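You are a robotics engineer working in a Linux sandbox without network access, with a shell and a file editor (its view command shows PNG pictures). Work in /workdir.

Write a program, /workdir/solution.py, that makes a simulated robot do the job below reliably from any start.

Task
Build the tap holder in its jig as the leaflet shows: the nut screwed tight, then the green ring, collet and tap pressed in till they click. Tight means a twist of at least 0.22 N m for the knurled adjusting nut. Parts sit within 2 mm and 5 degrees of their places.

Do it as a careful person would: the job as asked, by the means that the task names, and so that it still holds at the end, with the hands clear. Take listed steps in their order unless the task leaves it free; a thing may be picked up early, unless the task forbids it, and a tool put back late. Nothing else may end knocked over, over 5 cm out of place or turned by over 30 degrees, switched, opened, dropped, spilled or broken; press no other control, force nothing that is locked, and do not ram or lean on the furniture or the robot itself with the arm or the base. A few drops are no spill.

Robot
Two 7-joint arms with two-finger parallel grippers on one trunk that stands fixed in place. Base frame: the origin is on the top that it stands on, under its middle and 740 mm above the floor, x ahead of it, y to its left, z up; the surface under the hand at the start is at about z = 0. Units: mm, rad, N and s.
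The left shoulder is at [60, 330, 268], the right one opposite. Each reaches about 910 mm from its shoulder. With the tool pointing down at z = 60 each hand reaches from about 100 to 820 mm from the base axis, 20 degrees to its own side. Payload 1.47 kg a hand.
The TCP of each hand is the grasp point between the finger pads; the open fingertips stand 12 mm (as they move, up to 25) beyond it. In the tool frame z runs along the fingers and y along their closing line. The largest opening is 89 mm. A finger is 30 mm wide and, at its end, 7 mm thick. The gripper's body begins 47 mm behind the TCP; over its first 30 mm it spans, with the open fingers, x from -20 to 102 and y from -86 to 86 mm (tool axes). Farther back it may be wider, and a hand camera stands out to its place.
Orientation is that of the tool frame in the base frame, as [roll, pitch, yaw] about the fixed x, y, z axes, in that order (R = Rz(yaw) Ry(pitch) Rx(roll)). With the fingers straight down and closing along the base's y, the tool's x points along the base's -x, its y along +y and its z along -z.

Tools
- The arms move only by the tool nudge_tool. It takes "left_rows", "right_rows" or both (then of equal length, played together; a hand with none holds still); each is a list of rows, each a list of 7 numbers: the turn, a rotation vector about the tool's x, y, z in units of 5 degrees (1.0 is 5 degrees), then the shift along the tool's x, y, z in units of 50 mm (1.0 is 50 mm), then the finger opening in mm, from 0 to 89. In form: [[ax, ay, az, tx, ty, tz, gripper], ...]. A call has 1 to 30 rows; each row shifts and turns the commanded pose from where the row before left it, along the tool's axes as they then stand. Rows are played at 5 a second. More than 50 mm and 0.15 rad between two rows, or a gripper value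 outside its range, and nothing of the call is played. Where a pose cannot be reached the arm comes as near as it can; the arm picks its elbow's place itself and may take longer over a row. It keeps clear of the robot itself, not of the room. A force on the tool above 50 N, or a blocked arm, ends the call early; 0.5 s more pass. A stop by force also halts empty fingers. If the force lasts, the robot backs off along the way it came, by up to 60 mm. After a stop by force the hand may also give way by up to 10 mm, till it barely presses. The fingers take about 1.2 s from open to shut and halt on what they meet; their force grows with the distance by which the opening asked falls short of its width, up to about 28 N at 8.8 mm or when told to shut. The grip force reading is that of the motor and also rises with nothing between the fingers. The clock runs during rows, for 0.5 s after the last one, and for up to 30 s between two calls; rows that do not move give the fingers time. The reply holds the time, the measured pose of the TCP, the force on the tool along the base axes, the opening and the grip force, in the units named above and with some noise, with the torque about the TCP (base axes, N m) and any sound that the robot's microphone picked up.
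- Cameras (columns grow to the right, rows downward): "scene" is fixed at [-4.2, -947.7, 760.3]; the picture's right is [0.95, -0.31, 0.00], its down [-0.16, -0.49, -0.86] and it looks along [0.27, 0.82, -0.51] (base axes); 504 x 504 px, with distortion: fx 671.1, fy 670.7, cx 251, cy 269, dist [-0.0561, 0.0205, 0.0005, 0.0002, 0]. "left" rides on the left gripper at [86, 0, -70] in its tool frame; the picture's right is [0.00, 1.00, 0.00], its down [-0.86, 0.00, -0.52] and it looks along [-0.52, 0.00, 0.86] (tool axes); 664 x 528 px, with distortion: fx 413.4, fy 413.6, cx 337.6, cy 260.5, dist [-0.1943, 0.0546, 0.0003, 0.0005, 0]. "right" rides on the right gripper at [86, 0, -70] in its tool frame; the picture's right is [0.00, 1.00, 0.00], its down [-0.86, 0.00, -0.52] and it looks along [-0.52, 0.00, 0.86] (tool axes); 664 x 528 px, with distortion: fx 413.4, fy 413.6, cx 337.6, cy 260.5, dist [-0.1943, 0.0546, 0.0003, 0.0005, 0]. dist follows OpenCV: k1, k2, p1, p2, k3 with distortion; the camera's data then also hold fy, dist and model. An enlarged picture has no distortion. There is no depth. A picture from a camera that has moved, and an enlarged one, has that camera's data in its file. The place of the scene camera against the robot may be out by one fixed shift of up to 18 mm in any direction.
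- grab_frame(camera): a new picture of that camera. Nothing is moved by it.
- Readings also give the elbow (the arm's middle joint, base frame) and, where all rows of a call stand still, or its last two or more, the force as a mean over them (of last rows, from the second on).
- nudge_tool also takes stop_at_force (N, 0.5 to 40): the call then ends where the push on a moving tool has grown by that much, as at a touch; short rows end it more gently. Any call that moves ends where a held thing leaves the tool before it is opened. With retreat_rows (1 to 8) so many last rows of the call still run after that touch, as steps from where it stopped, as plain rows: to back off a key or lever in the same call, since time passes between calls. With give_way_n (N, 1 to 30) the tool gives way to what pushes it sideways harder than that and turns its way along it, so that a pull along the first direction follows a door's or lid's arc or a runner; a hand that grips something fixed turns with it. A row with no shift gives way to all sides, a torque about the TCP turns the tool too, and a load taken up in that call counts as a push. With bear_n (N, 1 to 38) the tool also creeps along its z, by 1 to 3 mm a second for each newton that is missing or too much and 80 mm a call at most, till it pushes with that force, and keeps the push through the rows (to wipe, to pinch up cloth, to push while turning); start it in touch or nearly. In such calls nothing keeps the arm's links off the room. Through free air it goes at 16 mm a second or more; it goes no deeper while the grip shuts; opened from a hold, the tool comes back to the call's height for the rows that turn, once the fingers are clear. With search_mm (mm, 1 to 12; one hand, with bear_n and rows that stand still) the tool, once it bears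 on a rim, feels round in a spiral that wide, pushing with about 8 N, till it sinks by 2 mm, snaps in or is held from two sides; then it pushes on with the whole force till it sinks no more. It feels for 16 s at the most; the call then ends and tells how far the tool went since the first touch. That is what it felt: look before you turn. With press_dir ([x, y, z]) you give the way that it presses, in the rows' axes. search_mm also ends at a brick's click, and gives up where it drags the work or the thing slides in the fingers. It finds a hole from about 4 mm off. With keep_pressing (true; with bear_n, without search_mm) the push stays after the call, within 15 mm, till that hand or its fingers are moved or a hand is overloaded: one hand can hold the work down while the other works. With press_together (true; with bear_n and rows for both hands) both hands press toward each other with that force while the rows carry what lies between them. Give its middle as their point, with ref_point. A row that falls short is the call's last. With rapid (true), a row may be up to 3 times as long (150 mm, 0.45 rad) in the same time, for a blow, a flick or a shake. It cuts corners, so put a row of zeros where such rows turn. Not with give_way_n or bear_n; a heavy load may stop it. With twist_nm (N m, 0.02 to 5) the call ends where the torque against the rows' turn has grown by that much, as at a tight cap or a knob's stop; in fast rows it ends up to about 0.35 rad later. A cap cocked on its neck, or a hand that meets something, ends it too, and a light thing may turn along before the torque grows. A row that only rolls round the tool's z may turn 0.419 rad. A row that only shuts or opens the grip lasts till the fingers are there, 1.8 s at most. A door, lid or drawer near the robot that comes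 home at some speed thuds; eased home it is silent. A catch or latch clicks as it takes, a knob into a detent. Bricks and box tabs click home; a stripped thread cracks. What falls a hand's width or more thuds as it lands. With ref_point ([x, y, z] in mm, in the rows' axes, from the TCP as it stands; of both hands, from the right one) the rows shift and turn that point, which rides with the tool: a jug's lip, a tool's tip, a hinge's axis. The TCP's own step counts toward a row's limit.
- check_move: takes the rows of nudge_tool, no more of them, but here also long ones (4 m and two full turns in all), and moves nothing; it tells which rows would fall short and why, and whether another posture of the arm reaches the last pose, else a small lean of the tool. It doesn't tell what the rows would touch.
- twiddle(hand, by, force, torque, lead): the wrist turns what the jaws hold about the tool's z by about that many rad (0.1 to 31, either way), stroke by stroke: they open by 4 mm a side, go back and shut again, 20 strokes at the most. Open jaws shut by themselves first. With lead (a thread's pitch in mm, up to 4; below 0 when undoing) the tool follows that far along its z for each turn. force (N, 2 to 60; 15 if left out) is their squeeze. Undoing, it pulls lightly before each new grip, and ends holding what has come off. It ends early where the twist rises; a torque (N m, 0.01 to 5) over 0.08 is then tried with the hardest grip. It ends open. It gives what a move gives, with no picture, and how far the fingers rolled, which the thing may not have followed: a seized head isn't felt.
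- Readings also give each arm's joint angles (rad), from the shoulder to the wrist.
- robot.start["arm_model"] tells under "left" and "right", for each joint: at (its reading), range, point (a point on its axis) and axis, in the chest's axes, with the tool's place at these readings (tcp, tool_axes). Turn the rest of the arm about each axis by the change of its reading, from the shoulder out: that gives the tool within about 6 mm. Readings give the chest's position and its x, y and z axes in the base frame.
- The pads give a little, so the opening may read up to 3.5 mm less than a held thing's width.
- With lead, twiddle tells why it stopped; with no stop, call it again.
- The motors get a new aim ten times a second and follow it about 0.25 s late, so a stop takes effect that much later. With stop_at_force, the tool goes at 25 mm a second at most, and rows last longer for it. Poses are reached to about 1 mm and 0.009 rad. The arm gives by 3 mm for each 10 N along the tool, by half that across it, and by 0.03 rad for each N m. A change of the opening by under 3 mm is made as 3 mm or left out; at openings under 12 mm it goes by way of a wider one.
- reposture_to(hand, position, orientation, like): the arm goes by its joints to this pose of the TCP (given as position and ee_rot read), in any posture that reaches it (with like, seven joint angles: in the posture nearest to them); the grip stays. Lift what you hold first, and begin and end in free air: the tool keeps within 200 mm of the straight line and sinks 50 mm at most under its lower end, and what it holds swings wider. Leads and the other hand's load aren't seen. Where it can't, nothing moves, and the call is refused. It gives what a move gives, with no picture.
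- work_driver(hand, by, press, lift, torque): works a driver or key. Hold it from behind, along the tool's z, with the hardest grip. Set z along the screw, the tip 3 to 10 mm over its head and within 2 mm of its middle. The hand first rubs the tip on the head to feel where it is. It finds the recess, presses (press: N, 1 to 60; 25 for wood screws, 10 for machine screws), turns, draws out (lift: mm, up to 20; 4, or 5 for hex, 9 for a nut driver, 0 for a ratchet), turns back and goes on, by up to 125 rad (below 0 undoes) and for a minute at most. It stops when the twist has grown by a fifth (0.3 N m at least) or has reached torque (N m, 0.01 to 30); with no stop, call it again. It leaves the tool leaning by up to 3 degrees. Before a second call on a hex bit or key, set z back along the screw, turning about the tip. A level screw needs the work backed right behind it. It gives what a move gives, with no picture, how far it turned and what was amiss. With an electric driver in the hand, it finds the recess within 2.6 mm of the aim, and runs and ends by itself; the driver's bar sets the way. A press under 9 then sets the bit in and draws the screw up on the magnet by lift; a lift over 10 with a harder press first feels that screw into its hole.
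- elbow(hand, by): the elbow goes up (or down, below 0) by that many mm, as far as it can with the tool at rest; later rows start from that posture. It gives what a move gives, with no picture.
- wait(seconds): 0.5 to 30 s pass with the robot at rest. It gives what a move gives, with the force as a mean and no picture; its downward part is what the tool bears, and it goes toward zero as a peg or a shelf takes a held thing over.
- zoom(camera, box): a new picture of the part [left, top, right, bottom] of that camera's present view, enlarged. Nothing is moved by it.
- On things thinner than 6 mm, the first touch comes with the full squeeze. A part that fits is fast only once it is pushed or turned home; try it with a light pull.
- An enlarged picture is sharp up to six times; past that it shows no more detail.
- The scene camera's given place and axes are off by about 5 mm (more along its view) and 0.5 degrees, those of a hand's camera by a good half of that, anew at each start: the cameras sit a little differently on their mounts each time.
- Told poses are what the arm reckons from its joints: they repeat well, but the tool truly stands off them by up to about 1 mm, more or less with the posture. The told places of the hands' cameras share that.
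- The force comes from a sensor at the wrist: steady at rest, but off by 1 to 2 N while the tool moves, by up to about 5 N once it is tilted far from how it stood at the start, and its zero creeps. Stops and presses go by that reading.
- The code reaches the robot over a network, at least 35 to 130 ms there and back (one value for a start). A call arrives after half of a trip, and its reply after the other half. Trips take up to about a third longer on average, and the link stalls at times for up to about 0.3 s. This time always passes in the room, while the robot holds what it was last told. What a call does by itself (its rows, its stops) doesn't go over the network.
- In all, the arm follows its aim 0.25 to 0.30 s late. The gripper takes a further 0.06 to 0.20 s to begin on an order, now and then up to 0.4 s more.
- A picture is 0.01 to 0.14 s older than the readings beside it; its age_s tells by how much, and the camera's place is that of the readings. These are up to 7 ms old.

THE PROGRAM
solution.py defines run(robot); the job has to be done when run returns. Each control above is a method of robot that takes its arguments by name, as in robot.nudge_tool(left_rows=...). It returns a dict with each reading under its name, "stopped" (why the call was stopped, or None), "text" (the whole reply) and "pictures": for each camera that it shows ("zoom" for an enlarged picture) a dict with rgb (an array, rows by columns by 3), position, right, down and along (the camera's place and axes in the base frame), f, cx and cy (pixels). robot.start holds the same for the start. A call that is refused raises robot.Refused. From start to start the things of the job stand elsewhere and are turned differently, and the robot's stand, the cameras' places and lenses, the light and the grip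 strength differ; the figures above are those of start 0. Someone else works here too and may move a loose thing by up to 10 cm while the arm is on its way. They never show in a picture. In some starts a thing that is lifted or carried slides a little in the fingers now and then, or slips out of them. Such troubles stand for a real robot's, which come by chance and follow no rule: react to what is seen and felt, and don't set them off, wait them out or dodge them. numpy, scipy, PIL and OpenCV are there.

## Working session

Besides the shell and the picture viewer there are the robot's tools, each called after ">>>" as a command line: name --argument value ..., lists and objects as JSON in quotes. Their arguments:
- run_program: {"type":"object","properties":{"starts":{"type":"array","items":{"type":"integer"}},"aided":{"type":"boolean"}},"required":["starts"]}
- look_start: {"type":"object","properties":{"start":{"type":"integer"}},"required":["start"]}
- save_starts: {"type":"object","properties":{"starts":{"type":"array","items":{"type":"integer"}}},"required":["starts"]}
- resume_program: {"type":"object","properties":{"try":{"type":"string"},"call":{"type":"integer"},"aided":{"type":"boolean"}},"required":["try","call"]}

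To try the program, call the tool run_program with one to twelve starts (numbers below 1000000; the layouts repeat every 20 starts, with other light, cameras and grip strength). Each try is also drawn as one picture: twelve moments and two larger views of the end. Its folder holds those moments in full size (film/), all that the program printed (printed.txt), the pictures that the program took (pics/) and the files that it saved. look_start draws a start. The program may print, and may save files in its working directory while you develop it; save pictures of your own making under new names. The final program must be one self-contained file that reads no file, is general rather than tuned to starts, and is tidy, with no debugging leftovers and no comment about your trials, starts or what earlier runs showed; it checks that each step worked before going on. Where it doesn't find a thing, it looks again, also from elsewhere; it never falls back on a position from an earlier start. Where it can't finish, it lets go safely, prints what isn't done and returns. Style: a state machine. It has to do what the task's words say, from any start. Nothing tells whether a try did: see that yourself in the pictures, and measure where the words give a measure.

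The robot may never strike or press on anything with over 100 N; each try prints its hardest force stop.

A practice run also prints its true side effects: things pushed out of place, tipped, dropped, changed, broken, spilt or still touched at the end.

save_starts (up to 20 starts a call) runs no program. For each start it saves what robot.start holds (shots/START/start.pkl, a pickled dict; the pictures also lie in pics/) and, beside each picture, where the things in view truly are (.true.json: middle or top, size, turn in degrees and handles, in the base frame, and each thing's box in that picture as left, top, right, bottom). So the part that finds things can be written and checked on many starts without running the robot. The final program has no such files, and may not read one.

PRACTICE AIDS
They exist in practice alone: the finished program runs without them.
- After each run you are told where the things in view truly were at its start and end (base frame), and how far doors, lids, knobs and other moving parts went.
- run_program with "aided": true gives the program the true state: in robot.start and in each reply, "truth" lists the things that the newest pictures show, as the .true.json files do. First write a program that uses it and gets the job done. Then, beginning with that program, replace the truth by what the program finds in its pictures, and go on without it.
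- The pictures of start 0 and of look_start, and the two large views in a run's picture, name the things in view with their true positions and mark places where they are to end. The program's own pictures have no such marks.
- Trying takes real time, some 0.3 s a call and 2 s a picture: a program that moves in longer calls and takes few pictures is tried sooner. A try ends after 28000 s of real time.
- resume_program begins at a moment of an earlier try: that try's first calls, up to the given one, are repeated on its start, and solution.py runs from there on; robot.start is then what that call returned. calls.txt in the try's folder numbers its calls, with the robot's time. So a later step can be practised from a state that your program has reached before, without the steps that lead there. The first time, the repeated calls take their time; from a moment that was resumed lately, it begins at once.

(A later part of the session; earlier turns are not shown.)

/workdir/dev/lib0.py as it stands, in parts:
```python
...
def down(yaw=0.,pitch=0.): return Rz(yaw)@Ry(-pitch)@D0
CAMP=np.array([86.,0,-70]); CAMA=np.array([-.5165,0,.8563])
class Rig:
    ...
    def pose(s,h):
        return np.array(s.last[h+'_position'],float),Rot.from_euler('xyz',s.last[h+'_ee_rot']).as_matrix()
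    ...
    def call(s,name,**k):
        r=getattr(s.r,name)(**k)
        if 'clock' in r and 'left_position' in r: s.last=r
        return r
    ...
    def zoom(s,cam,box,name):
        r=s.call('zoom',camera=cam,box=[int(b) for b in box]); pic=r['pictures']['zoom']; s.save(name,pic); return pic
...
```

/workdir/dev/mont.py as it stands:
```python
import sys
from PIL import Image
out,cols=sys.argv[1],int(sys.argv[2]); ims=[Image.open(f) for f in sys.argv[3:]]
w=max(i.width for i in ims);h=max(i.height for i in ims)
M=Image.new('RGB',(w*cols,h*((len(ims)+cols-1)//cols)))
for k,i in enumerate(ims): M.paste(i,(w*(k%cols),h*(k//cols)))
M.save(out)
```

>>> run_program --starts '[8]' --aided true

```text
start 8: the program ran to its end; ended at 123 s after 83 calls; force stops 0; side effects: none; picture: runs/005_start8/film.png
truly, at the start (base frame, mm): holder body middle [425.0, 207.0, 48.0], turned -4.0 degrees; friction disc middle [286.0, 269.0, 22.0], turned -73.0 degrees; drive ring middle [236.0, 174.0, 25.0], turned -73.0 degrees; friction disc middle [213.0, 247.0, 22.0], turned -73.0 degrees; pressure plate middle [264.0, -213.0, 23.0], turned -82.0 degrees; wave spring middle [308.0, 197.0, 23.0], turned -73.0 degrees; wave spring middle [274.0, -288.0, 23.0], turned -82.0 degrees; slip washer middle [331.0, 124.0, 22.0], turned -73.0 degrees; knurled adjusting nut middle [254.0, -137.0, 26.0], turned -82.0 degrees; size ring middle [446.0, -295.0, 5.0], turned -156.0 degrees; tap collet middle [211.0, 17.0, 11.0], turned -14.0 degrees; machine tap middle [350.0, -278.0, 53.0], turned -82.0 degrees; leaflet middle [590.0, 92.0, 133.0], turned -92.0 degrees; fittings board middle [302.0, -208.0, 16.0], turned -82.0 degrees; ring board middle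 [272.0, 185.0, 13.0], turned -73.0 degrees; tap box middle [670.0, -420.0, 11.0], turned -86.0 degrees
truly, at the end (base frame, mm): holder body middle [425.0, 207.0, 48.0], turned -4.0 degrees; friction disc middle [286.0, 269.0, 22.0], turned -73.0 degrees; drive ring middle [236.0, 174.0, 25.0], turned -73.0 degrees; friction disc middle [213.0, 247.0, 22.0], turned -73.0 degrees; wave spring middle [308.0, 197.0, 23.0], turned -73.0 degrees; slip washer middle [331.0, 124.0, 22.0], turned -73.0 degrees; tap collet middle [211.0, 17.0, 11.0], turned -14.0 degrees; ring board middle [272.0, 185.0, 13.0], turned -73.0 degrees; leaflet middle [590.0, 92.0, 133.0], turned -92.0 degrees; fittings board middle [302.0, -208.0, 16.0], turned -82.0 degrees
0.12  0.21] F [0.4, -0.5, -0.2] w 0.0 t 63.4
go right [ 400. -100.  250.] err [ 0.2 -1.2  0.4] [ 0.4  -0.17 -0.11] F [-0.1, 0.3, -0.4] w 88.9 t 65.1
go right [362.27   0.   155.71] err [ 0.03  0.8  -0.91] [-0.08  0.11 -0.04] F [0.5, 0.1, 0.2] w 88.9 t 66.5
go right [292.21   0.   156.95] err [-0.61 -0.2   0.65] [ 0.21 -0.17  0.09] F [-0.1, 0.2, 0.2] w 88.9 t 68.1
go right [308.6  -28.4  156.95] err [0.3  0.   0.35] [0.   0.24 0.02] F [0.0, -0.2, 0.0] w 88.9 t 70.6
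go right [308.6   28.4  156.95] err [ 0.6  -0.2   0.15] [-0.05  0.08 -0.19] F [0.0, 0.1, -0.1] w 88.9 t 74.4
go right [341.4  -28.4  156.95] err [-0.1   0.5   0.05] [-0.05 -0.14  0.13] F [-0.2, 0.2, 0.1] w 88.9 t 79.9
go right [250.76   0.   138.08] err [12.44 -4.1   1.52] [-2.82  1.45 15.7 ] F [0.0, -0.3, 0.0] w 88.9 t 83.8
go right [330.   0. 250.] err [ -67.2   -4.1 -109.9] [ -0.04 -18.42  16.13] F [0.1, -0.1, 0.4] w 88.9 t 84.8
go right [355.05 123.64 137.23] err [ -90.85 -125.54    2.67] [-11.51  12.93 -33.73] F [0.2, 0.0, 0.2] w 88.9 t 85.6
go right [397.29 173.98 167.96] err [-133.09 -175.98  -28.06] [ -3.13   0.09 -33.64] F [0.1, -0.2, 0.1] w 88.9 t 86.6
go right [317.83 188.1  137.23] err [ -53.63 -190.      2.67] [-6.28 15.75  5.97] F [0.1, -0.1, -0.2] w 88.9 t 87.6
go right [460.12 219.78 155.71] err [-195.92 -221.68  -15.81] [ 13.11 -47.51  -2.3 ] F [0.2, 0.0, -0.1] w 88.9 t 88.6
go right [ 330. -200.  350.] err [-0.6 -1.4  0.6] [-0.03 -0.17 -0.02] F [0.4, -0.5, 0.1] w 88.9 t 91.0
go left [330. 100. 250.] err [ 0.  -0.3 -0.1] [ 0.11 -0.02 -0.1 ] F [0.1, 0.2, 0.6] w 88.9 t 94.0
go left [330. 100. 250.] err [ 0.  -0.2  0. ] [-0.21 -0.    0.03] F [-0.1, 0.1, 0.0] w 88.9 t 98.6
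go right [ 330.   -172.45  376.16] err [ 0.4   0.15 -0.46] [0.41 0.05 0.06] F [0.0, -0.1, -0.1] w 88.9 t 101.7
go left [330. 100. 250.] err [0.2 0.1 0.3] [-0.17  0.09 -0.27] F [0.1, 0.3, -0.2] w 88.9 t 104.9
go left [330. 100. 250.] err [ 0.4 -0.2 -0.2] [0.38 0.17 0.38] F [0.1, 0.3, -0.1] w 44.1 t 109.8
go right [ 330.   -172.45  376.16] err [0.3  0.45 0.84] [-0.11 -0.18 -0.04] F [0.1, -0.3, 0.0] w 88.9 t 110.5
go left [330. 100. 250.] err [ 0.2 -0.1  0.1] [ 0.11 -0.38 -0.28] F [0.4, 0.1, -0.1] w 44.1 t 113.7
go left [330. 100. 250.] err [ 0.1 -0.4 -0.1] [-0.03  0.11 -0.09] F [0.1, 0.3, -0.1] w 0.0 t 118.5
go right [ 330.   -172.45  376.16] err [-1.   -0.45 -0.36] [-0.4   0.29 -0.01] F [0.2, -0.1, 0.0] w 88.9 t 119.3
go left [330. 100. 250.] err [ 0.  -0.3  0.1] [-0.23  0.03  0.13] F [0.2, 0.2, -0.1] w 0.0 t 122.5
```

```bash
cd /workdir/runs/005_start8; head -90 printed.txt | cut -c1-900; python3 ../../dev/mont.py ../../view/a.png 3 gripS89.png gripS44.png gripS0.png gripF89.png gripF44.png gripF0.png
```

```text
go left [380. 420. 380.] err [-0.3  0.4  0.1] [-0.13 -0.   -0.  ] F [0.1, 0.3, -0.1] w 88.9 t 2.2
go right [ 400. -100.  250.] err [ 0.8  0.1 -0.4] [-0.18  0.11 -0.06] F [0.2, -0.3, -0.1] w 88.9 t 3.5
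[400.5, -100.3, 249.6] [-3.141, 0.0, 3.141] 4.3
[400.5, -100.3, 249.7] [3.14, 0.0, 3.141] 5.1
[400.5, -100.3, 249.6] [-3.141, 0.0, 3.141] 5.8
[400.5, -100.3, 249.7] [-3.141, 0.0, 3.141] 6.6
[400.5, -100.3, 249.7] [-3.141, 0.0, 3.141] 7.3
[400.5, -100.3, 249.6] [-3.141, 0.0, 3.141] 8.1
[399.9, -100.1, 249.6] [-3.141, 0.002, 3.141] 8.9
[400.0, -100.1, 249.7] [-3.141, 0.002, 3.141] 9.6
0.1255173683166504 {'stopped': None, 'text': 'every row is in reach', 'every row is in reach': '', 'truth': [{'name': 'holder body', 'centre': [425.0, 207.0, 48.0], 'size': [49.0, 49.0, 96.0], 'yaw': -4.0, 'tilt': 0, 'foot_top_z': [0.0, 96.0]}, {'name': 'friction disc', 'centre': [286.0, 269.0, 22.0], 'size': [44.0, 44.0, 4.0], 'yaw': -73.0, 'tilt': 0, 'foot_top_z': [20.0, 24.0]}, {'name': 'drive ring', 'centre': [236.0, 174.0, 25.0], 'size': [49.0, 49.0, 9.0], 'yaw': -73.0, 'tilt': 0, 'foot_top_z': [20.0, 29.0]}, {'name': 'friction disc', 'centre': [213.0, 247.0, 22.0], 'size': [44.0, 44.0, 4.0], 'yaw': -73.0, 'tilt': 0, 'foot_top_z': [20.0, 24.0]}, {'name': 'pressure plate', 'centre': [264.0, -213.0, 23.0], 'size': [47.0, 47.0, 5.0], 'yaw': -82.0, 'tilt': 0, 'foot_top_z': [20.0, 25.0]}, {'name': 'wave spring', 'centre': [308.0, 197.0, 23.0], 'size': [42.0, 42.0, 5.0], 'yaw': -73.0, 'ti
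go right [ 430. -120.   60.] err [-0.5 -0.2 -0.4] [-0.09  0.11 -0.09] F [0.2, -0.4, -0.1] w 88.9 t 11.2
go right [ 430. -120.   32.] err [0.  0.1 0.3] [ 0.03 -0.11 -0.03] F [0.2, 0.1, 0.0] w 88.9 t 13.6
STOP stopped in row 15 (right hand): the force on the tool changed by as much as was asked; the commanded pose now lies on the row's line, as far along as the tool got
go right [ 430. -120.    0.] err [-0.3  0.3 12.4] [ 0.03 -0.11 -0.03] F [-0.1, 0.1, 0.6] w 88.9 t 17.2
TIP 89 88.9 [429.7, -119.7, 12.4] [-0.1, 0.1, 0.6] 0.2
clock: 17.2
left_position: [379.9, 419.7, 380.3]
left_ee_rot: [3.14, 0.002, -3.14]
left_wrist_force: [0.1, 0.1, -0.2]
left_torque: [-0.03, 0.0, 0.0]
left_grip_width: 88.9
left_grasp_force: 0.1
left_joint angles: [0.698, -0.656, -0.635, 2.035, -0.374, 1.656, -3.004]
left_elbow: [-31.1, 447.2, 526.0]
right_position: [429.7, -119.7, 12.4]
right_ee_rot: [3.141, 0.002, 3.141]
right_wrist_force: [-0.1, 0.1, 0.6]
right_torque: [-0.01, 0.0, 0.0]
right_grip_width: 88.9
right_grasp_force: 0.2
right_joint angles: [1.161, 0.349, -0.602, 2.398, 0.426, 0.487, -2.934]
right_elbow: [143.1, -213.0, 528.8]
right joints allow a turn about the tool's z of: [6.283, -1.222]
chest position: [0.1, -0.1, 267.9]
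chest axes: [[1.0, 0.0, 0.0], [0.0, 1.0, 0.0], [0.0, 0.0, 1.0]]
stopped in row 15 (right hand): the force on the tool changed by as much as was asked; the commanded pose now lies on the row's line, as far along as the tool got
    [429.7, -119.8, 12.4] [0.0, 0.1, 0.4]
go right [ 430. -120.   35.] err [ 0.  -0.6  0.2] [ 0.03 -0.11 -0.03] F [0.2, 0.0, 0.2] w 88.9 t 19.2
go right [ 430. -120.   32.] err [ 0.6  0.8 -0.3] [ 0.03 -0.11 -0.03] F [0.2, -0.1, 0.1] w 70.0 t 21.6
STOP stopped in row 11 (right hand): the force on the tool changed by as much as was asked; the commanded pose now lies on the row's line, as far along as the tool got
go right [ 430. -120.    0.] err [ 0.6  0.5 19. ] [0.09 0.17 0.09] F [0.3, 0.0, 0.1] w 70.0 t 24.2
TIP 70 70.0 [430.6, -119.5, 19.0] [0.3, 0.0, 0.1] 0.1
    [430.5, -119.6, 19.0] [0.3, -0.3, 0.3]
go right [ 430. -120.   35.] err [-0.8 -0.2 -0.4] [0.21 0.17 0.09] F [0.3, 0.0, -0.2] w 70.0 t 26.1
go right [ 430. -120.   32.] err [0.1 0.6 0.5] [-0.21 -0.11  0.09] F [0.0, 0.1, 0.0] w 54.9 t 28.4
STOP stopped in row 9 (right hand): the force on the tool changed by as much as was asked; the commanded pose now lies on the row's line, as far along as the tool got
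go right [ 430. -120.    0.] err [ 0.5  1.  22.3] [-0.21 -0.11  0.09] F [-0.1, -0.4, 1.0] w 54.9 t 30.7
TIP 55 54.9 [430.5, -119.0, 22.3] [-0.1, -0.4, 1.0] 0.0
    [430.5, -119.0, 22.3] [0.2, -0.1, 0.5]
go right [ 430. -120.   35.] err [ 0.2 -0.3 -0.3] [0.21 0.23 0.09] F [0.2, 0.0, 0.1] w 54.9 t 32.5
go right [ 430. -120.   32.] err [-0.1 -0.4  0.6] [-0.32  0.   -0.38] F [0.2, -0.1, 0.0] w 44.1 t 34.9
STOP stopped in row 7 (right hand): the force on the tool changed by as much as was asked; the commanded pose now lies on the row's line, as far along as the tool got
go right [ 430. -120.    0.] err [ 0.1 -0.4 23.9] [-0.21  0.   -0.38] F [0.1, -0.3, 1.0] w 44.1 t 36.9
TIP 44 44.1 [430.1, -120.4, 23.9] [0.1, -0.3, 1.0] 0.1
    [430.1, -120.4, 23.9] [0.2, -0.1, 0.2]
go right [ 430. -120.   35.] err [-0.3 -0.1  0.1] [-0.21 -0.    0.09] F [0.2, -0.1, -0.1] w 44.1 t 38.7
go right [ 430. -120.   32.] err [ 0.   0.  -0.3] [ 0.21  0.17 -0.38] F [-0.3, 0.2, 0.2] w 34.6 t 41.1
STOP stopped in row 7 (right hand): the force on the tool changed by as much as was asked; the commanded pose now lies on the row's line, as far along as the tool got
go right [ 430. -120.    0.] err [-0.2  0.5 24.9] [ 0.09  0.17 -0.38] F [-0.2, 0.0, 0.7] w 34.6 t 43.1
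TIP 35 34.6 [429.8, -119.5, 24.9] [-0.2, 0.0, 0.7] 0.6
    [429.8, -119.5, 24.9] [-0.2, -0.1, 0.5]
go right [ 430. -120.   35.] err [ 0.  -0.9 -0.9] [-0.21 -0.11  0.09] F [0.1, 0.1, 0.0] w 34.6 t 44.9
go right [ 430. -120.   32.] err [0.  0.8 1. ] [ 0.09 -0.17  0.21] F [0.1, -0.1, 0.2] w 22.0 t 47.3
STOP stopped in row 8 (right hand): the force on the tool changed by as much as was asked; the commanded pose now lies on the row's line, as far along as the tool got
go right [ 430. -120.    0.] err [ 0.2  1.  25.5] [ 0.09 -0.06  0.21] F [-0.1, -0.2, 0.6] w 22.0 t 49.4
TIP 22 22.0 [430.2, -119.0, 25.5] [-0.1, -0.2, 0.6] 0.5
    [430.2, -118.9, 25.5] [-0.1, -0.4, 0.3]
go right [ 430. -120.   35.] err [ 0.   0.  -0.3] [-0.03  0.11 -0.32] F [0.5, 0.1, -0.2] w 22.0 t 51.3
go right [ 430. -120.   32.] err [ 0.2 -0.2  0.2] [-0.09  0.23  0.21] F [-0.1, 0.3, 0.2] w 11.9 t 53.6
STOP stopped in row 7 (right hand): the force on the tool changed by as much as was asked; the commanded pose now lies on the row's line, as far along as the tool got
go right [ 430. -120.    0.] err [ 0.2  0.  25.4] [-0.09  0.23  0.21] F [-0.3, 0.0, 0.6] w 11.9 t 55.5
TIP 12 11.9 [430.2, -120.0, 25.4] [-0.3, 0.0, 0.6] 0.0
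    [430.2, -120.0, 25.4] [-0.1, 0.1, 0.3]
go right [ 430. -120.   35.] err [-0.3 -0.1 -0.2] [ 0.32 -0.23  0.21] F [0.0, 0.0, 0.3] w 11.9 t 57.3
go right [ 430. -120.   32.] err [-0.1  0.   0.6] [ 0.03  0.11 -0.32] F [0.2, 0.2, -0.2] w 0.0 t 59.7
STOP stopped in row 7 (right hand): the force on the tool changed by as much as was asked; the commanded pose now lies on the row's line, as far along as the tool got
go right [ 430. -120.    0.] err [-0.4  0.1 24.6] [ 0.03  0.11 -0.32] F [-0.2, 0.1, 0.3] w 0.0 t 61.6
TIP 0 0.0 [429.6, -119.9, 24.6] [-0.2, 0.1, 0.3] 22.7
    [429.6, -119.9, 24.6] [0.1, 0.1, 0.2]
go right [ 430. -120.   35.] err [-0.1 -0.9 -0.1] [-0.49 -0.12  0.21] F [0.4, -0.5, -0.2] w 0.0 t 63.4
go right [ 400. -100.  250.] err [ 0.2 -1.2  0.4] [ 0.4  -0.17 -0.11] F [-0.1, 0.3, -0.4] w 88.9 t 65.1
go right [362.27   0.   155.71] err [ 0.03  0.8  -0.91] [-0.08  0.11 -0.04] F [0.5, 0.1, 0.2] w 88.9 t 66.5
go right [292.21   0.   156.95] err [-0.61 -0.2   0.65] [ 0.21 -0.17  0.09] F [-0.1, 0.2, 0.2] w 88.9 t 68.1
go right [308.6  -28.4  156.95] err [0.3  0.   0.35] [0.   0.24 0.02] F [0.0, -0.2, 0.0] w 88.9 t 70.6
go right [308.6   28.4  156.95] err [ 0.6  -0.2   0.15] [-0.05  0.08 -0.19] F [0.0, 0.1, -0.1] w 88.9 t 74.4
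go right [341.4  -28.4  156.95] err [-0.1   0.5   0.05] [-0.05 -0.14  0.13] F [-0.2, 0.2, 0.1] w 88.9 t 79.9
go right [250.76   0.   138.08] err [12.44 -4.1   1.52] [-2.82  1.45 15.7 ] F [0.0, -0.3, 0.0] w 88.9 t 83.8
go right [330.   0. 250.] err [ -67.2   -4.1 -109.9] [ -0.04 -18.42  16.13] F [0.1, -0.1, 0.4] w 88.9 t 84.8
go right [355.05 123.64 137.23] err [ -90.85 -125.54    2.67] [-11.51  12.93 -33.73] F [0.2, 0.0, 0.2] w 88.9 t 85.6
```

View /workdir/view/a.png

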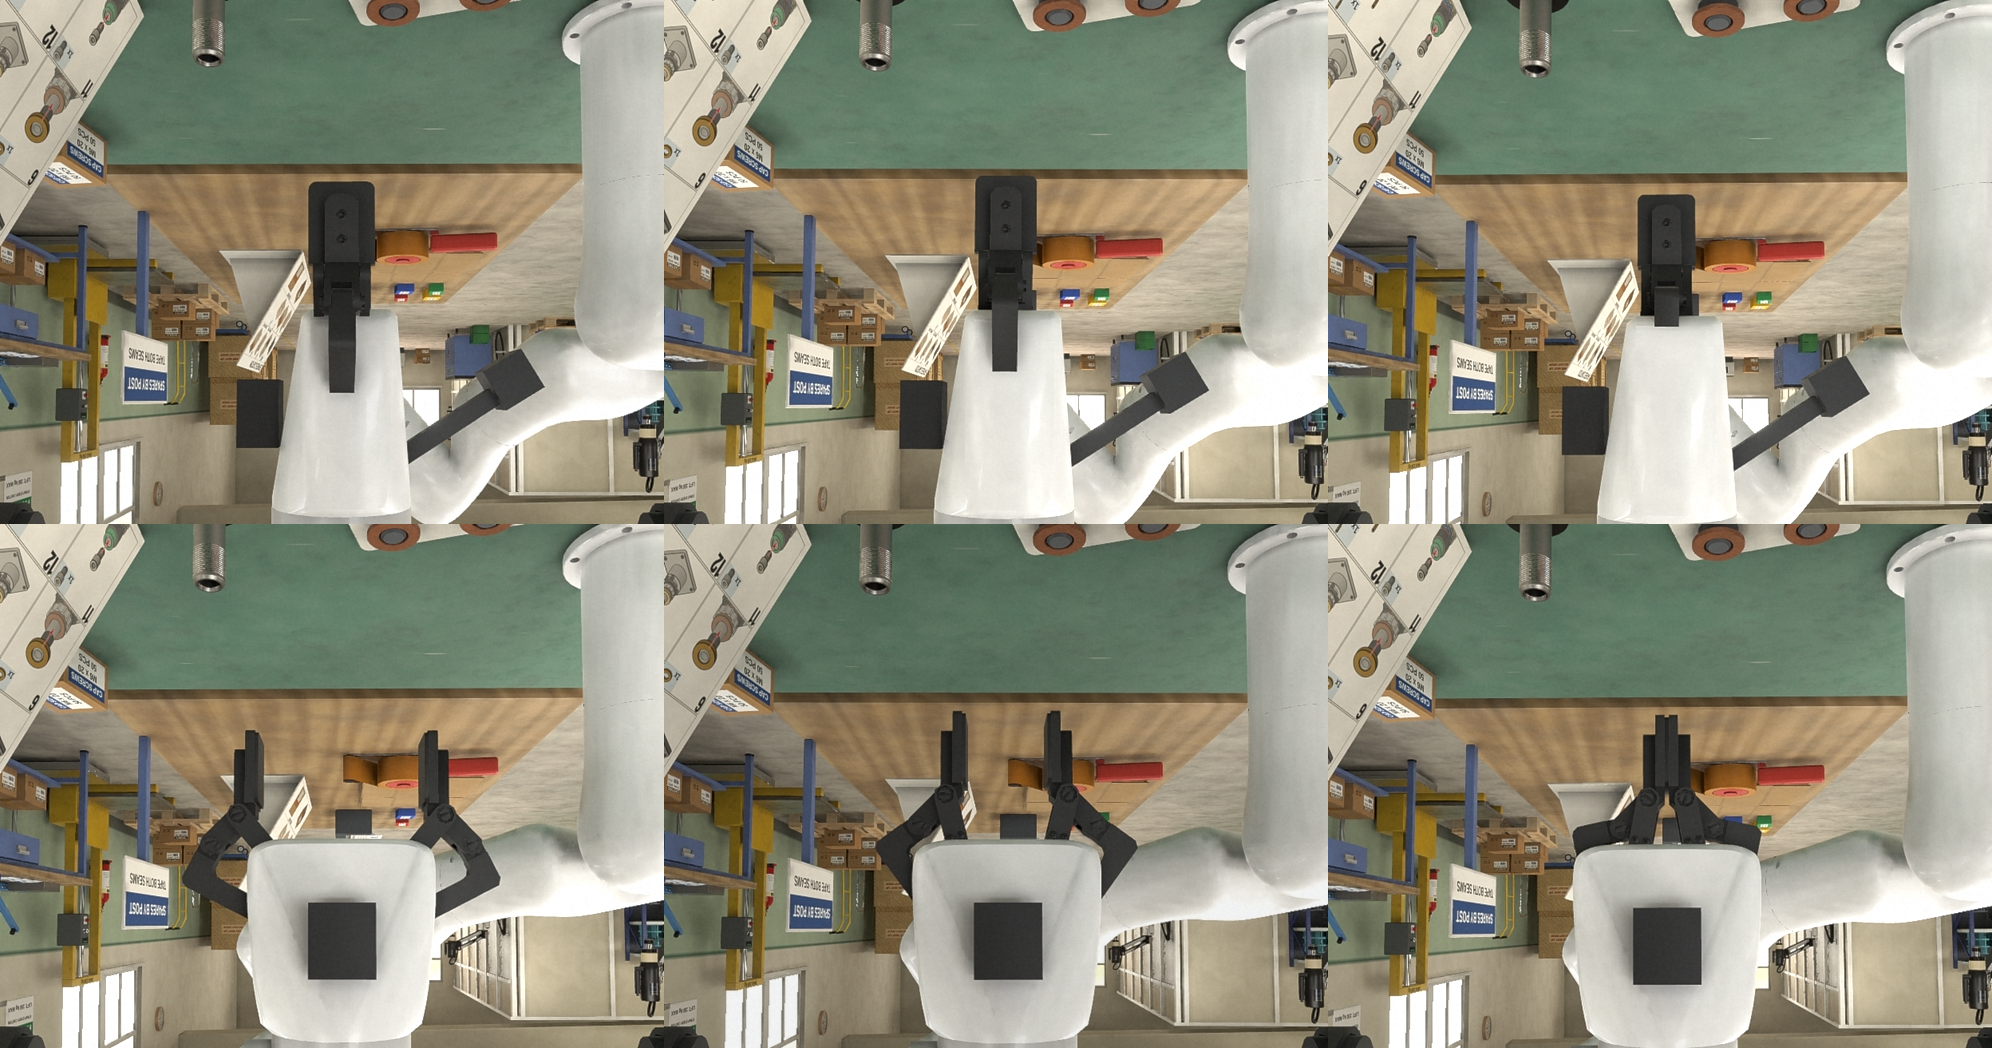

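```bash
cd /workdir; cat > dev/kin.py <<'E'
import numpy as np
from scipy.spatial.transform import Rotation as Rot
def unit(v):
    v = np.asarray(v, float)
    return v / np.linalg.norm(v, axis=-1, keepdims=True)
def turn(axis, angle):
    return Rot.from_rotvec(np.multiply.outer(angle, axis)).as_matrix()
def frame(R, p):
    T = np.zeros(np.shape(p)[:-1] + (4, 4))
    T[..., :3, :3], T[..., :3, 3], T[..., 3, 3] = R, p, 1
    return T
def apply(T, p):
    return np.einsum('...ij,...j->...i', T[..., :3, :3], p) + T[..., :3, 3]
def wrap(a): return (a + np.pi) % (2 * np.pi) - np.pi
def angle_about(axis, u, v):
    return np.arctan2(np.cross(u, v) @ axis, (u * v).sum(-1) - (u @ axis) * (v @ axis))
def two_turns(a, b, u, v, sign):
    """turn(a, s) turn(b, t) u = v, a square to b"""
    ka, kb = v @ a, u @ b
    with np.errstate(invalid='ignore'):
        kc = sign * np.sqrt((u * u).sum(-1) - ka ** 2 - kb ** 2)
    w = ka[:, None] * a + kb[:, None] * b + kc[:, None] * np.cross(a, b)
    return angle_about(a, w, v), angle_about(b, u, w)
class Arm:
    def __init__(self, model, chest):
        self.at = np.array(model['at']); self.range = np.array(model['range'])
        self.point = np.array(model['point']) + chest; self.axis = unit(model['axis'])
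        self.home = frame(Rot.from_matrix(np.array(model['tool_axes']).T).as_matrix(), np.array(model['tcp']) + chest)
    def joint(self, i, angle):
        R = turn(self.axis[i], angle)
        return frame(R, self.point[i] - R @ self.point[i])
    def links(self, q):
        T, out = np.eye(4), []
        for i in range(7):
            T = T @ self.joint(i, q[..., i] - self.at[i]); out.append(T)
        return out
    def tool(self, q): return self.links(q)[-1] @ self.home
    def postures(self, T, step=0.1):
        ax, S, E, W = self.axis, self.point[1], self.point[3], self.point[4]
        grid = np.arange(self.range[6, 0] + .1, self.range[6, 1] - .1, step) - self.at[6]
        t7, s4, s5, s1 = (g.ravel() for g in np.meshgrid(grid, [1, -1], [1, -1], [1, -1]))
        G = T @ np.linalg.inv(self.home) @ self.joint(6, -t7)
        reach = np.linalg.norm(apply(G, W) - S, axis=1)
        upper, fore = np.linalg.norm(S - E), np.linalg.norm(W - E)
        cos = (upper ** 2 + fore ** 2 - reach ** 2) / (2 * upper * fore)
        t4 = angle_about(ax[3], W - E, S - E) + s4 * np.arccos(np.clip(cos, -1, 1))
        t5, t6 = two_turns(ax[4], ax[5], apply(np.linalg.inv(G), S) - W, apply(self.joint(3, -t4), S) - W, s5)
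        ok = (abs(cos) < 0.995) & np.isfinite(t5)
        if not ok.any(): return np.zeros((0,7))
        G, t4, t5, t6, t7, s1 = (a[ok] for a in (G, t4, t5, t6, t7, s1))
        R = (G @ self.joint(5, -t6) @ self.joint(4, -t5) @ self.joint(3, -t4))[:, :3, :3]
        t1, t2 = np.nan_to_num(two_turns(ax[0], ax[1], np.tile(ax[2], (len(R), 1)), R @ ax[2], s1))
        rest = turn(ax[1], -t2) @ turn(ax[0], -t1) @ R
        t3 = angle_about(ax[2], ax[1], rest @ ax[1])
        q = np.stack([t1, t2, t3, t4, t5, t6, t7], 1) + self.at
        mid = self.range.mean(1)
        q = wrap(q - mid) + mid
        return q[((q > self.range[:, 0] + .08) & (q < self.range[:, 1] - .08)).all(1)]
E
cat > dev/t1.py <<'E'
import sys,pickle,time; sys.path.insert(0,'dev')
from kin import *
np.set_printoptions(precision=2,suppress=True,linewidth=200)
for s in (0,8):
  d=pickle.load(open(f'shots/{s}/start.pkl','rb'))
  for h in ('left','right'):
    A=Arm(d['arm_model'][h],np.array(d['chest position']))
    L=A.links(np.zeros(7))
    print(h,[apply(L[i],A.point[i]).round(0).tolist() for i in range(7)],[ (L[i][:3,:3]@A.axis[i]).round(2).tolist() for i in range(7)],A.tool(np.zeros(7))[:3].round(2).tolist())
A=Arm(d['arm_model']['right'],np.array(d['chest position']))
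print(A.tool(np.array([1.161, 0.349, -0.602, 2.398, 0.426, 0.487, -2.934])))
for p in ([330,0,150],[198,-395,45]):
    T=frame(np.diag([-1.,1,-1])@turn([0,0,1.],2.),np.array(p,float))
    t=time.time(); q=A.postures(T,.3); print(time.time()-t,len(q),abs(A.tool(q)-T).max())
    el=apply(A.links(q)[3],A.point[3])
    k=(abs(q[:,2])<1.6)&(el[:,2]>350)
    print(np.c_[q,el][k])
E
python3 dev/t1.py
cat > dev/t2.py <<'E'
import sys,pickle; sys.path.insert(0,'dev')
from lib0 import *
def back(name,pts,axis):
    p=pickle.load(open(f'runs/005_start8/{name}.pkl','rb')); st=p['state']
    # left pose is that of the last nudge
    R=Rot.from_euler('xyz',st['left_ee_rot']).as_matrix(); t=np.array(st['left_position'])
    C=R.T@(p['position']-t)
    for n,(u,v,val) in pts.items():
        d=R.T@(p['along']+p['right']*(u-p['cx'])/p['f']+p['down']*(v-p['cy'])/p['f'])
        print(name,n,C+d*(val*np.sign(C[axis])-C[axis])/d[axis])
back('gripS89',dict(tipL=(308,182,48),tipR=(375,182,48),padendL=(310,262,48),rib=(322,195,56),ribR=(360,195,56),link=(330,392,86),linkR=(355,392,86),bodyL=(301,310,45),bodyR=(395,310,45),backL=(272,512,35),backR=(410,512,35),box0=(236,380,18),box1=(280,447,18),cam0=(522,350,12),cam1=(544,384,12),cam2=(502,410,12),cam3=(477,372,12),stalk=(410,450,5)),1)
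back('gripF89',dict(tipin=(263,207,15),tipout=(248,207,15),tipinR=(420,207,15),tipoutR=(437,207,15),ribout=(236,226,10),piv=(232,285,10),elb=(183,355,6),elb2=(200,315,6),elb3=(248,395,6),bodyL=(250,325,15),bodyR=(436,325,15),backL=(262,505,30),backR=(425,505,30),boxL=(308,379,50),boxR=(377,455,50),camL=(335,286,-90),camR=(372,312,-90)),0)
back('gripF44',dict(tipin=(301,187,15),tipout=(288,187,15),ribout=(276,207,10),piv=(275,265,10),elb=(216,325,6),elb3=(248,370,6)),0)
back('gripF0',dict(tipin=(338,191,15),tipout=(327,191,15),ribout=(315,211,10),piv=(310,270,10),elb=(245,305,6)),0)
E
python3 dev/t2.py
```

```text
left [[60.0, 330.0, 268.0], [60.0, 330.0, 268.0], [60.0, 330.0, 561.0], [112.0, 330.0, 561.0], [35.0, 330.0, 904.0], [35.0, 330.0, 904.0], [-41.0, 330.0, 1001.0]] [[0.0, 0.0, -1.0], [-0.0, 1.0, -0.0], [0.0, 0.0, -1.0], [-0.0, 1.0, 0.0], [0.0, 0.0, -1.0], [-0.0, 1.0, 0.0], [0.0, 0.0, -1.0]] [[-1.0, -0.0, -0.0, -41.11], [0.0, -1.0, -0.0, 329.83], [-0.0, -0.0, 1.0, 1150.37]]
right [[60.0, -330.0, 268.0], [60.0, -330.0, 268.0], [60.0, -330.0, 561.0], [113.0, -330.0, 561.0], [35.0, -330.0, 903.0], [35.0, -330.0, 903.0], [-41.0, -330.0, 1000.0]] [[0.0, 0.0, 1.0], [-0.0, 1.0, -0.0], [-0.0, -0.0, 1.0], [-0.0, 1.0, -0.0], [-0.0, 0.0, 1.0], [-0.0, 1.0, -0.0], [-0.0, 0.0, 1.0]] [[-1.0, 0.0, -0.0, -41.05], [-0.0, -1.0, 0.0, -330.05], [-0.0, 0.0, 1.0, 1150.23]]
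left [[60.0, 330.0, 268.0], [60.0, 330.0, 268.0], [60.0, 330.0, 561.0], [113.0, 330.0, 561.0], [35.0, 330.0, 904.0], [35.0, 330.0, 904.0], [-41.0, 330.0, 1000.0]] [[0.0, 0.0, -1.0], [-0.0, 1.0, -0.0], [0.0, -0.0, -1.0], [-0.0, 1.0, 0.0], [0.0, 0.0, -1.0], [0.0, 1.0, 0.0], [-0.0, -0.0, -1.0]] [[-1.0, -0.0, 0.0, -40.91], [0.0, -1.0, 0.0, 329.88], [0.0, 0.0, 1.0, 1150.28]]
right [[60.0, -330.0, 268.0], [60.0, -330.0, 268.0], [60.0, -330.0, 561.0], [113.0, -330.0, 561.0], [35.0, -330.0, 903.0], [35.0, -330.0, 903.0], [-41.0, -330.0, 1000.0]] [[0.0, 0.0, 1.0], [0.0, 1.0, 0.0], [-0.0, 0.0, 1.0], [0.0, 1.0, 0.0], [-0.0, -0.0, 1.0], [0.0, 1.0, 0.0], [0.0, -0.0, 1.0]] [[-1.0, -0.0, 0.0, -40.89], [0.0, -1.0, -0.0, -330.15], [0.0, -0.0, 1.0, 1150.2]]
[[  -1.      0.      0.    430.49]
 [   0.      1.      0.   -119.44]
 [  -0.      0.     -1.     12.87]
 [   0.      0.      0.      1.  ]]
0.0010933876037597656 20 0.16676699563640796
[[   0.26    0.58    0.91    1.73    2.63   -1.09   -2.95  231.26 -242.49  495.13]
 [   0.04    0.85    1.35    1.78    2.26   -1.27   -2.65  285.88 -268.79  451.93]
 [  -0.71   -0.71    1.45    2.27    0.8     1.13   -0.85  -46.28 -169.08  494.53]
 [  -0.59   -0.31    1.43    2.31    0.39    0.91   -0.55   20.88 -241.31  549.29]
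 [   0.93   -0.04   -0.05    2.33   -0.      0.86   -0.25   86.45 -298.79  562.75]
 [   2.36   -0.31   -1.43    2.31   -0.4     0.92    0.05  155.92 -351.53  548.91]
 [   2.49   -0.71   -1.45    2.27   -0.8     1.13    0.35  240.31 -402.97  493.35]
 [   1.72    0.85   -1.34    1.78   -2.27   -1.26    2.15   75.82  -97.27  452.71]
 [   1.51    0.58   -0.9     1.72   -2.64   -1.09    2.45  112.48 -145.43  495.42]]
0.0007963180541992188 18 0.16402262306274906
[[  -2.09   -0.95    1.24    3.02   -1.98   -1.      0.05  217.55 -156.3   451.23]
 [  -1.91   -0.59    1.1     2.96   -2.25   -0.69    0.35  152.72 -210.39  524.21]
 [  -1.73   -0.4     1.      2.91   -2.48   -0.56    0.65  117.52 -250.54  548.93]
 [  -1.49   -0.27    0.85    2.87   -2.7    -0.5     0.95   95.81 -281.76  559.44]
 [  -1.11   -0.19    0.56    2.84   -2.92   -0.46    1.25   80.49 -308.16  564.06]
 [   0.18   -0.18   -0.52    2.84    2.94   -0.46    1.85   57.22 -357.35  564.32]
 [   0.59   -0.26   -0.83    2.87    2.72   -0.49    2.15   46.63 -385.46  560.08]
 [   0.83   -0.39   -0.98    2.9     2.5    -0.55    2.45   36.34 -421.05  550.35]
 [   1.02   -0.57   -1.09    2.95    2.27   -0.68    2.75   27.52 -471.67  527.72]]
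gripS89 tipL [-14.41 -48.    13.36]
gripS89 tipR [ 18.84 -48.    13.24]
gripS89 padendL [-13.47 -48.   -26.74]
gripS89 rib [ -7.3  -56.     4.35]
gripS89 ribR [ 11.08 -56.     4.28]
gripS89 link [ -3.39 -86.   -91.16]
gripS89 linkR [  7.4  -86.   -91.19]
gripS89 bodyL [-18.09 -45.   -50.13]
gripS89 bodyR [ 28.49 -45.   -50.3 ]
gripS89 backL [ -33.24  -35.   -150.73]
gripS89 backR [  36.02  -35.   -150.97]
gripS89 box0 [-54.17 -18.   -83.95]
gripS89 box1 [ -30.7   -18.   -119.51]
gripS89 cam0 [100.05 -12.   -68.06]
gripS89 cam1 [111.6  -12.   -86.55]
gripS89 cam2 [  88.63  -12.   -100.49]
gripS89 cam3 [ 75.45 -12.   -79.92]
gripS89 stalk [  39.5    -5.   -122.32]
gripF89 tipin [-15.    40.9   10.89]
gripF89 tipout [-15.    49.07  10.89]
gripF89 tipinR [-15.   -44.77  10.87]
gripF89 tipoutR [-15.   -54.05  10.87]
gripF89 ribout [-10.    56.28   1.69]
gripF89 piv [-10.    58.23 -31.14]
gripF89 elb [ -6.    85.55 -69.37]
gripF89 elb2 [ -6.    76.41 -47.19]
gripF89 elb3 [ -6.    49.57 -91.44]
gripF89 bodyL [-15.    47.58 -53.76]
gripF89 bodyR [-15.   -52.89 -53.84]
gripF89 backL [ -30.     38.99 -147.61]
gripF89 backR [ -30.    -44.15 -147.74]
gripF89 boxL [-50.    14.83 -83.99]
gripF89 boxR [ -50.    -18.54 -120.73]
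gripF89 camL [ 90.     1.67 -14.88]
gripF89 camR [ 90.   -24.1  -33.16]
gripF44 tipin [-15.    20.9   22.81]
gripF44 tipout [-15.    28.02  22.84]
gripF44 ribout [-10.    35.    13.21]
gripF44 piv [-10.    35.48 -19.33]
gripF44 elb [ -6.    68.38 -51.96]
gripF44 elb3 [ -6.    50.56 -76.95]
gripF0 tipin [-15.    -1.56  23.55]
gripF0 tipout [-15.     4.48  23.59]
gripF0 ribout [-10.    11.28  13.9 ]
gripF0 piv [-10.    14.11 -19.27]
gripF0 elb [ -6.    50.5  -37.99]
```

```bash
cd /workdir; cat > dev/lib1.py <<'E'
def best_q(A,p,R):
    q=A.postures(frame(R,np.array(p,float)),.05)
    if not len(q): return None
    el=apply(A.links(q)[3],A.point[3])
    c=q[:,2]**2+.3*q[:,4]**2+.3*q[:,0]**2+(570-el[:,2])/100
    return q[np.argmin(c)]
def jump(g,h,p,R):
    A=Arm(g.r.start['arm_model'][h],np.array(g.r.start['chest position']))
    q=best_q(A,p,R); t=time.time(); c0=g.last['clock']
    try:
        r=g.call('reposture_to',hand=h,position=[float(x) for x in p],orientation=[float(x) for x in Rot.from_matrix(R).as_euler('xyz')],like=[float(x) for x in q])
    except g.r.Refused as e:
        print('REFUSED',h,p,q,e); return None
    p1,R1=g.pose(h)
    print('jump',h,np.array(p,float),'err',p1-p,np.degrees(Rot.from_matrix(R1@R.T).as_rotvec()),'q',q,np.array(r[h+'_joint angles'])-q,'dt %.1f real %.1f'%(r['clock']-c0,time.time()-t),r['stopped'] or '')
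    return r
def peek(g,h,P,dist,R,name,half=45):
    if jump(g,h,np.array(P)-R@(CAMP+CAMA*dist),R) is None: return
    c=g.r.start['pictures'][h]
    w=half*c['f']/dist
    return g.zoom(h,[c['cx']-w*1.257,c['cy']-w,c['cx']+w*1.257,c['cy']+w],name)
E
cat > dev/e4.py <<'E'
def run(robot):
    g=Rig(robot)
    d=np.radians
    jump(g,'left',[150,680,380],down(d(180)))
    J=np.array([325,0,30])
    h='right'
    for k,(y,p) in enumerate([(0,0),(-100,0),(160,0),(90,0),(0,-31),(-60,20)]):
        peek(g,h,J,230,down(d(y),d(p)),'Rjig%d'%k,65)
    r=robot.check_move(right_rows=[[0,0,0,0,0,-2,89],[0,0,30,0,0,0,89],[0,0,30,0,0,0,89],[0,0,0,0,12,0,89]]); print({k:v for k,v in r.items() if k!='truth'})
    for p in ([198,-395,150],[204,-352,150],[175,-37,150],[121,189,200]):
        for y in (0,90,180,-90):
            jump(g,h,p,down(d(y)))
    jump(g,'right',[150,-680,380],down(d(180)))
    h='left'
    for k,(y,p) in enumerate([(0,0),(-100,0),(160,0),(90,0),(0,-31),(60,20)]):
        peek(g,h,J,230,down(d(y),d(p)),'Ljig%d'%k,65)
    jump(g,h,[330,200,300],down())
    B=[425,207,48]
    peek(g,h,B,260,down(d(0),d(30)),'body0',55)
    peek(g,h,[425,207,85],200,down(d(0),d(20)),'body1',20)
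    peek(g,h,B,260,down(d(-60),d(35)),'body2',55)
    peek(g,h,[425,207,90],170,down(d(-20),d(-31)),'body3',30)
    peek(g,h,B,220,down(d(-60),d(0)),'body4',50)
    peek(g,h,[425,207,60],230,down(d(-30),d(55)),'body5',60)
    peek(g,h,[236,174,25],180,down(d(-60),d(0)),'drive',32)
    peek(g,h,[236,174,25],180,down(d(-60),d(-31)),'drive2',32)
    peek(g,h,[286,269,25],180,down(d(-60),d(0)),'fric',32)
    peek(g,h,[308,197,25],180,down(d(-60),d(0)),'wave',32)
    peek(g,h,[331,124,25],180,down(d(-60),d(0)),'slip',32)
    peek(g,h,[272,185,10],330,down(d(-0),d(-31)),'rboard',110)
    peek(g,h,[302,-208,10],330,down(d(-0),d(-31)),'fboard',110)
E
cat dev/lib0.py dev/kin.py dev/lib1.py dev/e4.py > solution.py
```

```text
(no output)
```

>>> run_program --starts '[8]'

```text
start 8: the program ran to its end; ended at 112 s after 68 calls; force stops 0; side effects: none; picture: runs/006_start8/film.png
truly, at the start (base frame, mm): holder body middle [425.0, 207.0, 48.0], turned -4.0 degrees; friction disc middle [286.0, 269.0, 22.0], turned -73.0 degrees; drive ring middle [236.0, 174.0, 25.0], turned -73.0 degrees; friction disc middle [213.0, 247.0, 22.0], turned -73.0 degrees; pressure plate middle [264.0, -213.0, 23.0], turned -82.0 degrees; wave spring middle [308.0, 197.0, 23.0], turned -73.0 degrees; wave spring middle [274.0, -288.0, 23.0], turned -82.0 degrees; slip washer middle [331.0, 124.0, 22.0], turned -73.0 degrees; knurled adjusting nut middle [254.0, -137.0, 26.0], turned -82.0 degrees; size ring middle [446.0, -295.0, 5.0], turned -156.0 degrees; tap collet middle [211.0, 17.0, 11.0], turned -14.0 degrees; machine tap middle [350.0, -278.0, 53.0], turned -82.0 degrees; leaflet middle [590.0, 92.0, 133.0], turned -92.0 degrees; fittings board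 middle [302.0, -208.0, 16.0], turned -82.0 degrees; ring board middle [272.0, 185.0, 13.0], turned -73.0 degrees; tap box middle [670.0, -420.0, 11.0], turned -86.0 degrees
truly, at the end (base frame, mm): holder body middle [425.0, 207.0, 48.0], turned -4.0 degrees; friction disc middle [286.0, 269.0, 22.0], turned -73.0 degrees; drive ring middle [236.0, 174.0, 25.0], turned -73.0 degrees; friction disc middle [213.0, 247.0, 22.0], turned -73.0 degrees; pressure plate middle [264.0, -213.0, 23.0], turned -82.0 degrees; wave spring middle [308.0, 197.0, 23.0], turned -73.0 degrees; wave spring middle [274.0, -288.0, 23.0], turned -82.0 degrees; slip washer middle [331.0, 124.0, 22.0], turned -73.0 degrees; knurled adjusting nut middle [254.0, -137.0, 26.0], turned -82.0 degrees; tap collet middle [211.0, 17.0, 11.0], turned -14.0 degrees; machine tap middle [350.0, -278.0, 53.0], turned -82.0 degrees; fittings board middle [302.0, -208.0, 16.0], turned -82.0 degrees; leaflet middle [590.0, 92.0, 133.0], turned -92.0 degrees
.03 -0.38  1.15 -0.7 ] [ 0.04 -0.   -0.04  0.    0.01 -0.   -0.  ] dt 3.1 real 1.7 
jump left [330. 200. 300.] err [-0.1  0.5  0.8] [-0.21  0.06  0.03] q [ 0.32 -0.62  0.1   2.38  0.06  1.38 -2.75] [ 0.03  0.   -0.03 -0.   -0.01  0.    0.01] dt 3.3 real 1.8 
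REFUSED left [306.86 207.   156.04] [ 1.01 -0.39  0.02  2.76  2.35 -0.64  1.65] it found no way there; nothing moved
jump left [374.11 207.   174.24] err [-0.31 -0.1  -0.24] [ 0.09  0.   -0.06] q [ 0.33 -0.63  0.11  2.87 -0.14  0.59 -2.6 ] [ 0.02 -0.   -0.02  0.   -0.03  0.    0.02] dt 1.7 real 0.9 
jump left [361.45 317.08 145.34] err [-0.05  0.02 -0.04] [-0.07 -0.13  0.26] q [-0.22 -0.57 -0.08  2.91  0.79  0.82  1.25] [-0.01 -0.    0.01  0.    0.01 -0.   -0.  ] dt 5.2 real 3.0 
jump left [460.12 194.22 155.71] err [ 0.38 -0.12  0.59] [ 0.04  0.35 -0.15] q [-0.28  0.46  0.72  1.76 -0.23  1.58 -2.95] [ 0.01  0.   -0.01 -0.01  0.    0.01 -0.  ] dt 5.7 real 3.4 
jump left [411.19 230.93 166.39] err [-0.29  0.27  0.21] [ 0.02 -0.03  0.21] q [ 0.19 -0.27  0.08  2.51  0.03  0.9   2.35] [-0.06 -0.    0.06 -0.    0.02  0.   -0.01] dt 6.9 real 3.9 
REFUSED left [318.65 268.4  105.95] [ 0.61 -0.93 -1.2   3.08  2.89  0.01 -0.9 ] it found no way there; nothing moved
jump left [232.51 180.04 109.13] err [-0.21  0.36 -0.03] [ 0.05 -0.08  0.09] q [ 0.64 -0.74  0.1   3.02  0.09  0.86  2.75] [ 0. -0. -0.  0. -0.  0.  0.] dt 1.8 real 0.9 
jump left [254.68 141.65 100.71] err [ 0.02 -0.15  0.39] [-0.09 -0.08  0.19] q [-0.52 -0.07  1.37  2.45 -0.04  1.23  2.95] [ 0.07  0.01 -0.07  0.   -0.01  0.    0.01] dt 2.4 real 1.4 
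jump left [282.51 275.04 109.13] err [-0.51  0.16 -0.13] [-0.14  0.02 -0.02] q [ 0.19 -0.73  0.06  3.01  0.06  0.86  2.3 ] [-0.02 -0.    0.03  0.    0.03  0.   -0.02] dt 2.4 real 1.4 
jump left [304.51 203.04 109.13] err [-0.01 -0.14 -0.03] [0.05 0.14 0.03] q [ 0.43 -0.49  0.05  2.88  0.04  0.76  2.55] [-0.04  0.    0.04 -0.    0.03  0.   -0.02] dt 1.5 real 0.8 
jump left [327.51 130.04 109.13] err [-0.01 -1.04 -0.33] [ 0.14 -0.02 -0.02] q [ 0.51 -0.26  0.13  2.69  0.05  0.71  2.7 ] [-0.01  0.    0.01 -0.   -0.    0.    0.  ] dt 1.3 real 0.7 
jump left [309.1  185.   235.71] err [0.2  0.1  0.19] [ 0.08 -0.   -0.02] q [ 0.43 -0.19 -0.06  2.22  0.18  1.62 -2.8 ] [ 0.03  0.   -0.03 -0.   -0.    0.    0.01] dt 7.1 real 3.7 
jump left [ 339.1  -208.    235.71] err [ 0.1   0.1  -0.61] [ 0.08  0.17 -0.07] q [ 0.84  0.85  0.16  0.82  0.33  1.79 -2.15] [-0.03  0.01  0.06 -0.   -0.04 -0.    0.02] dt 2.6 real 1.4
```

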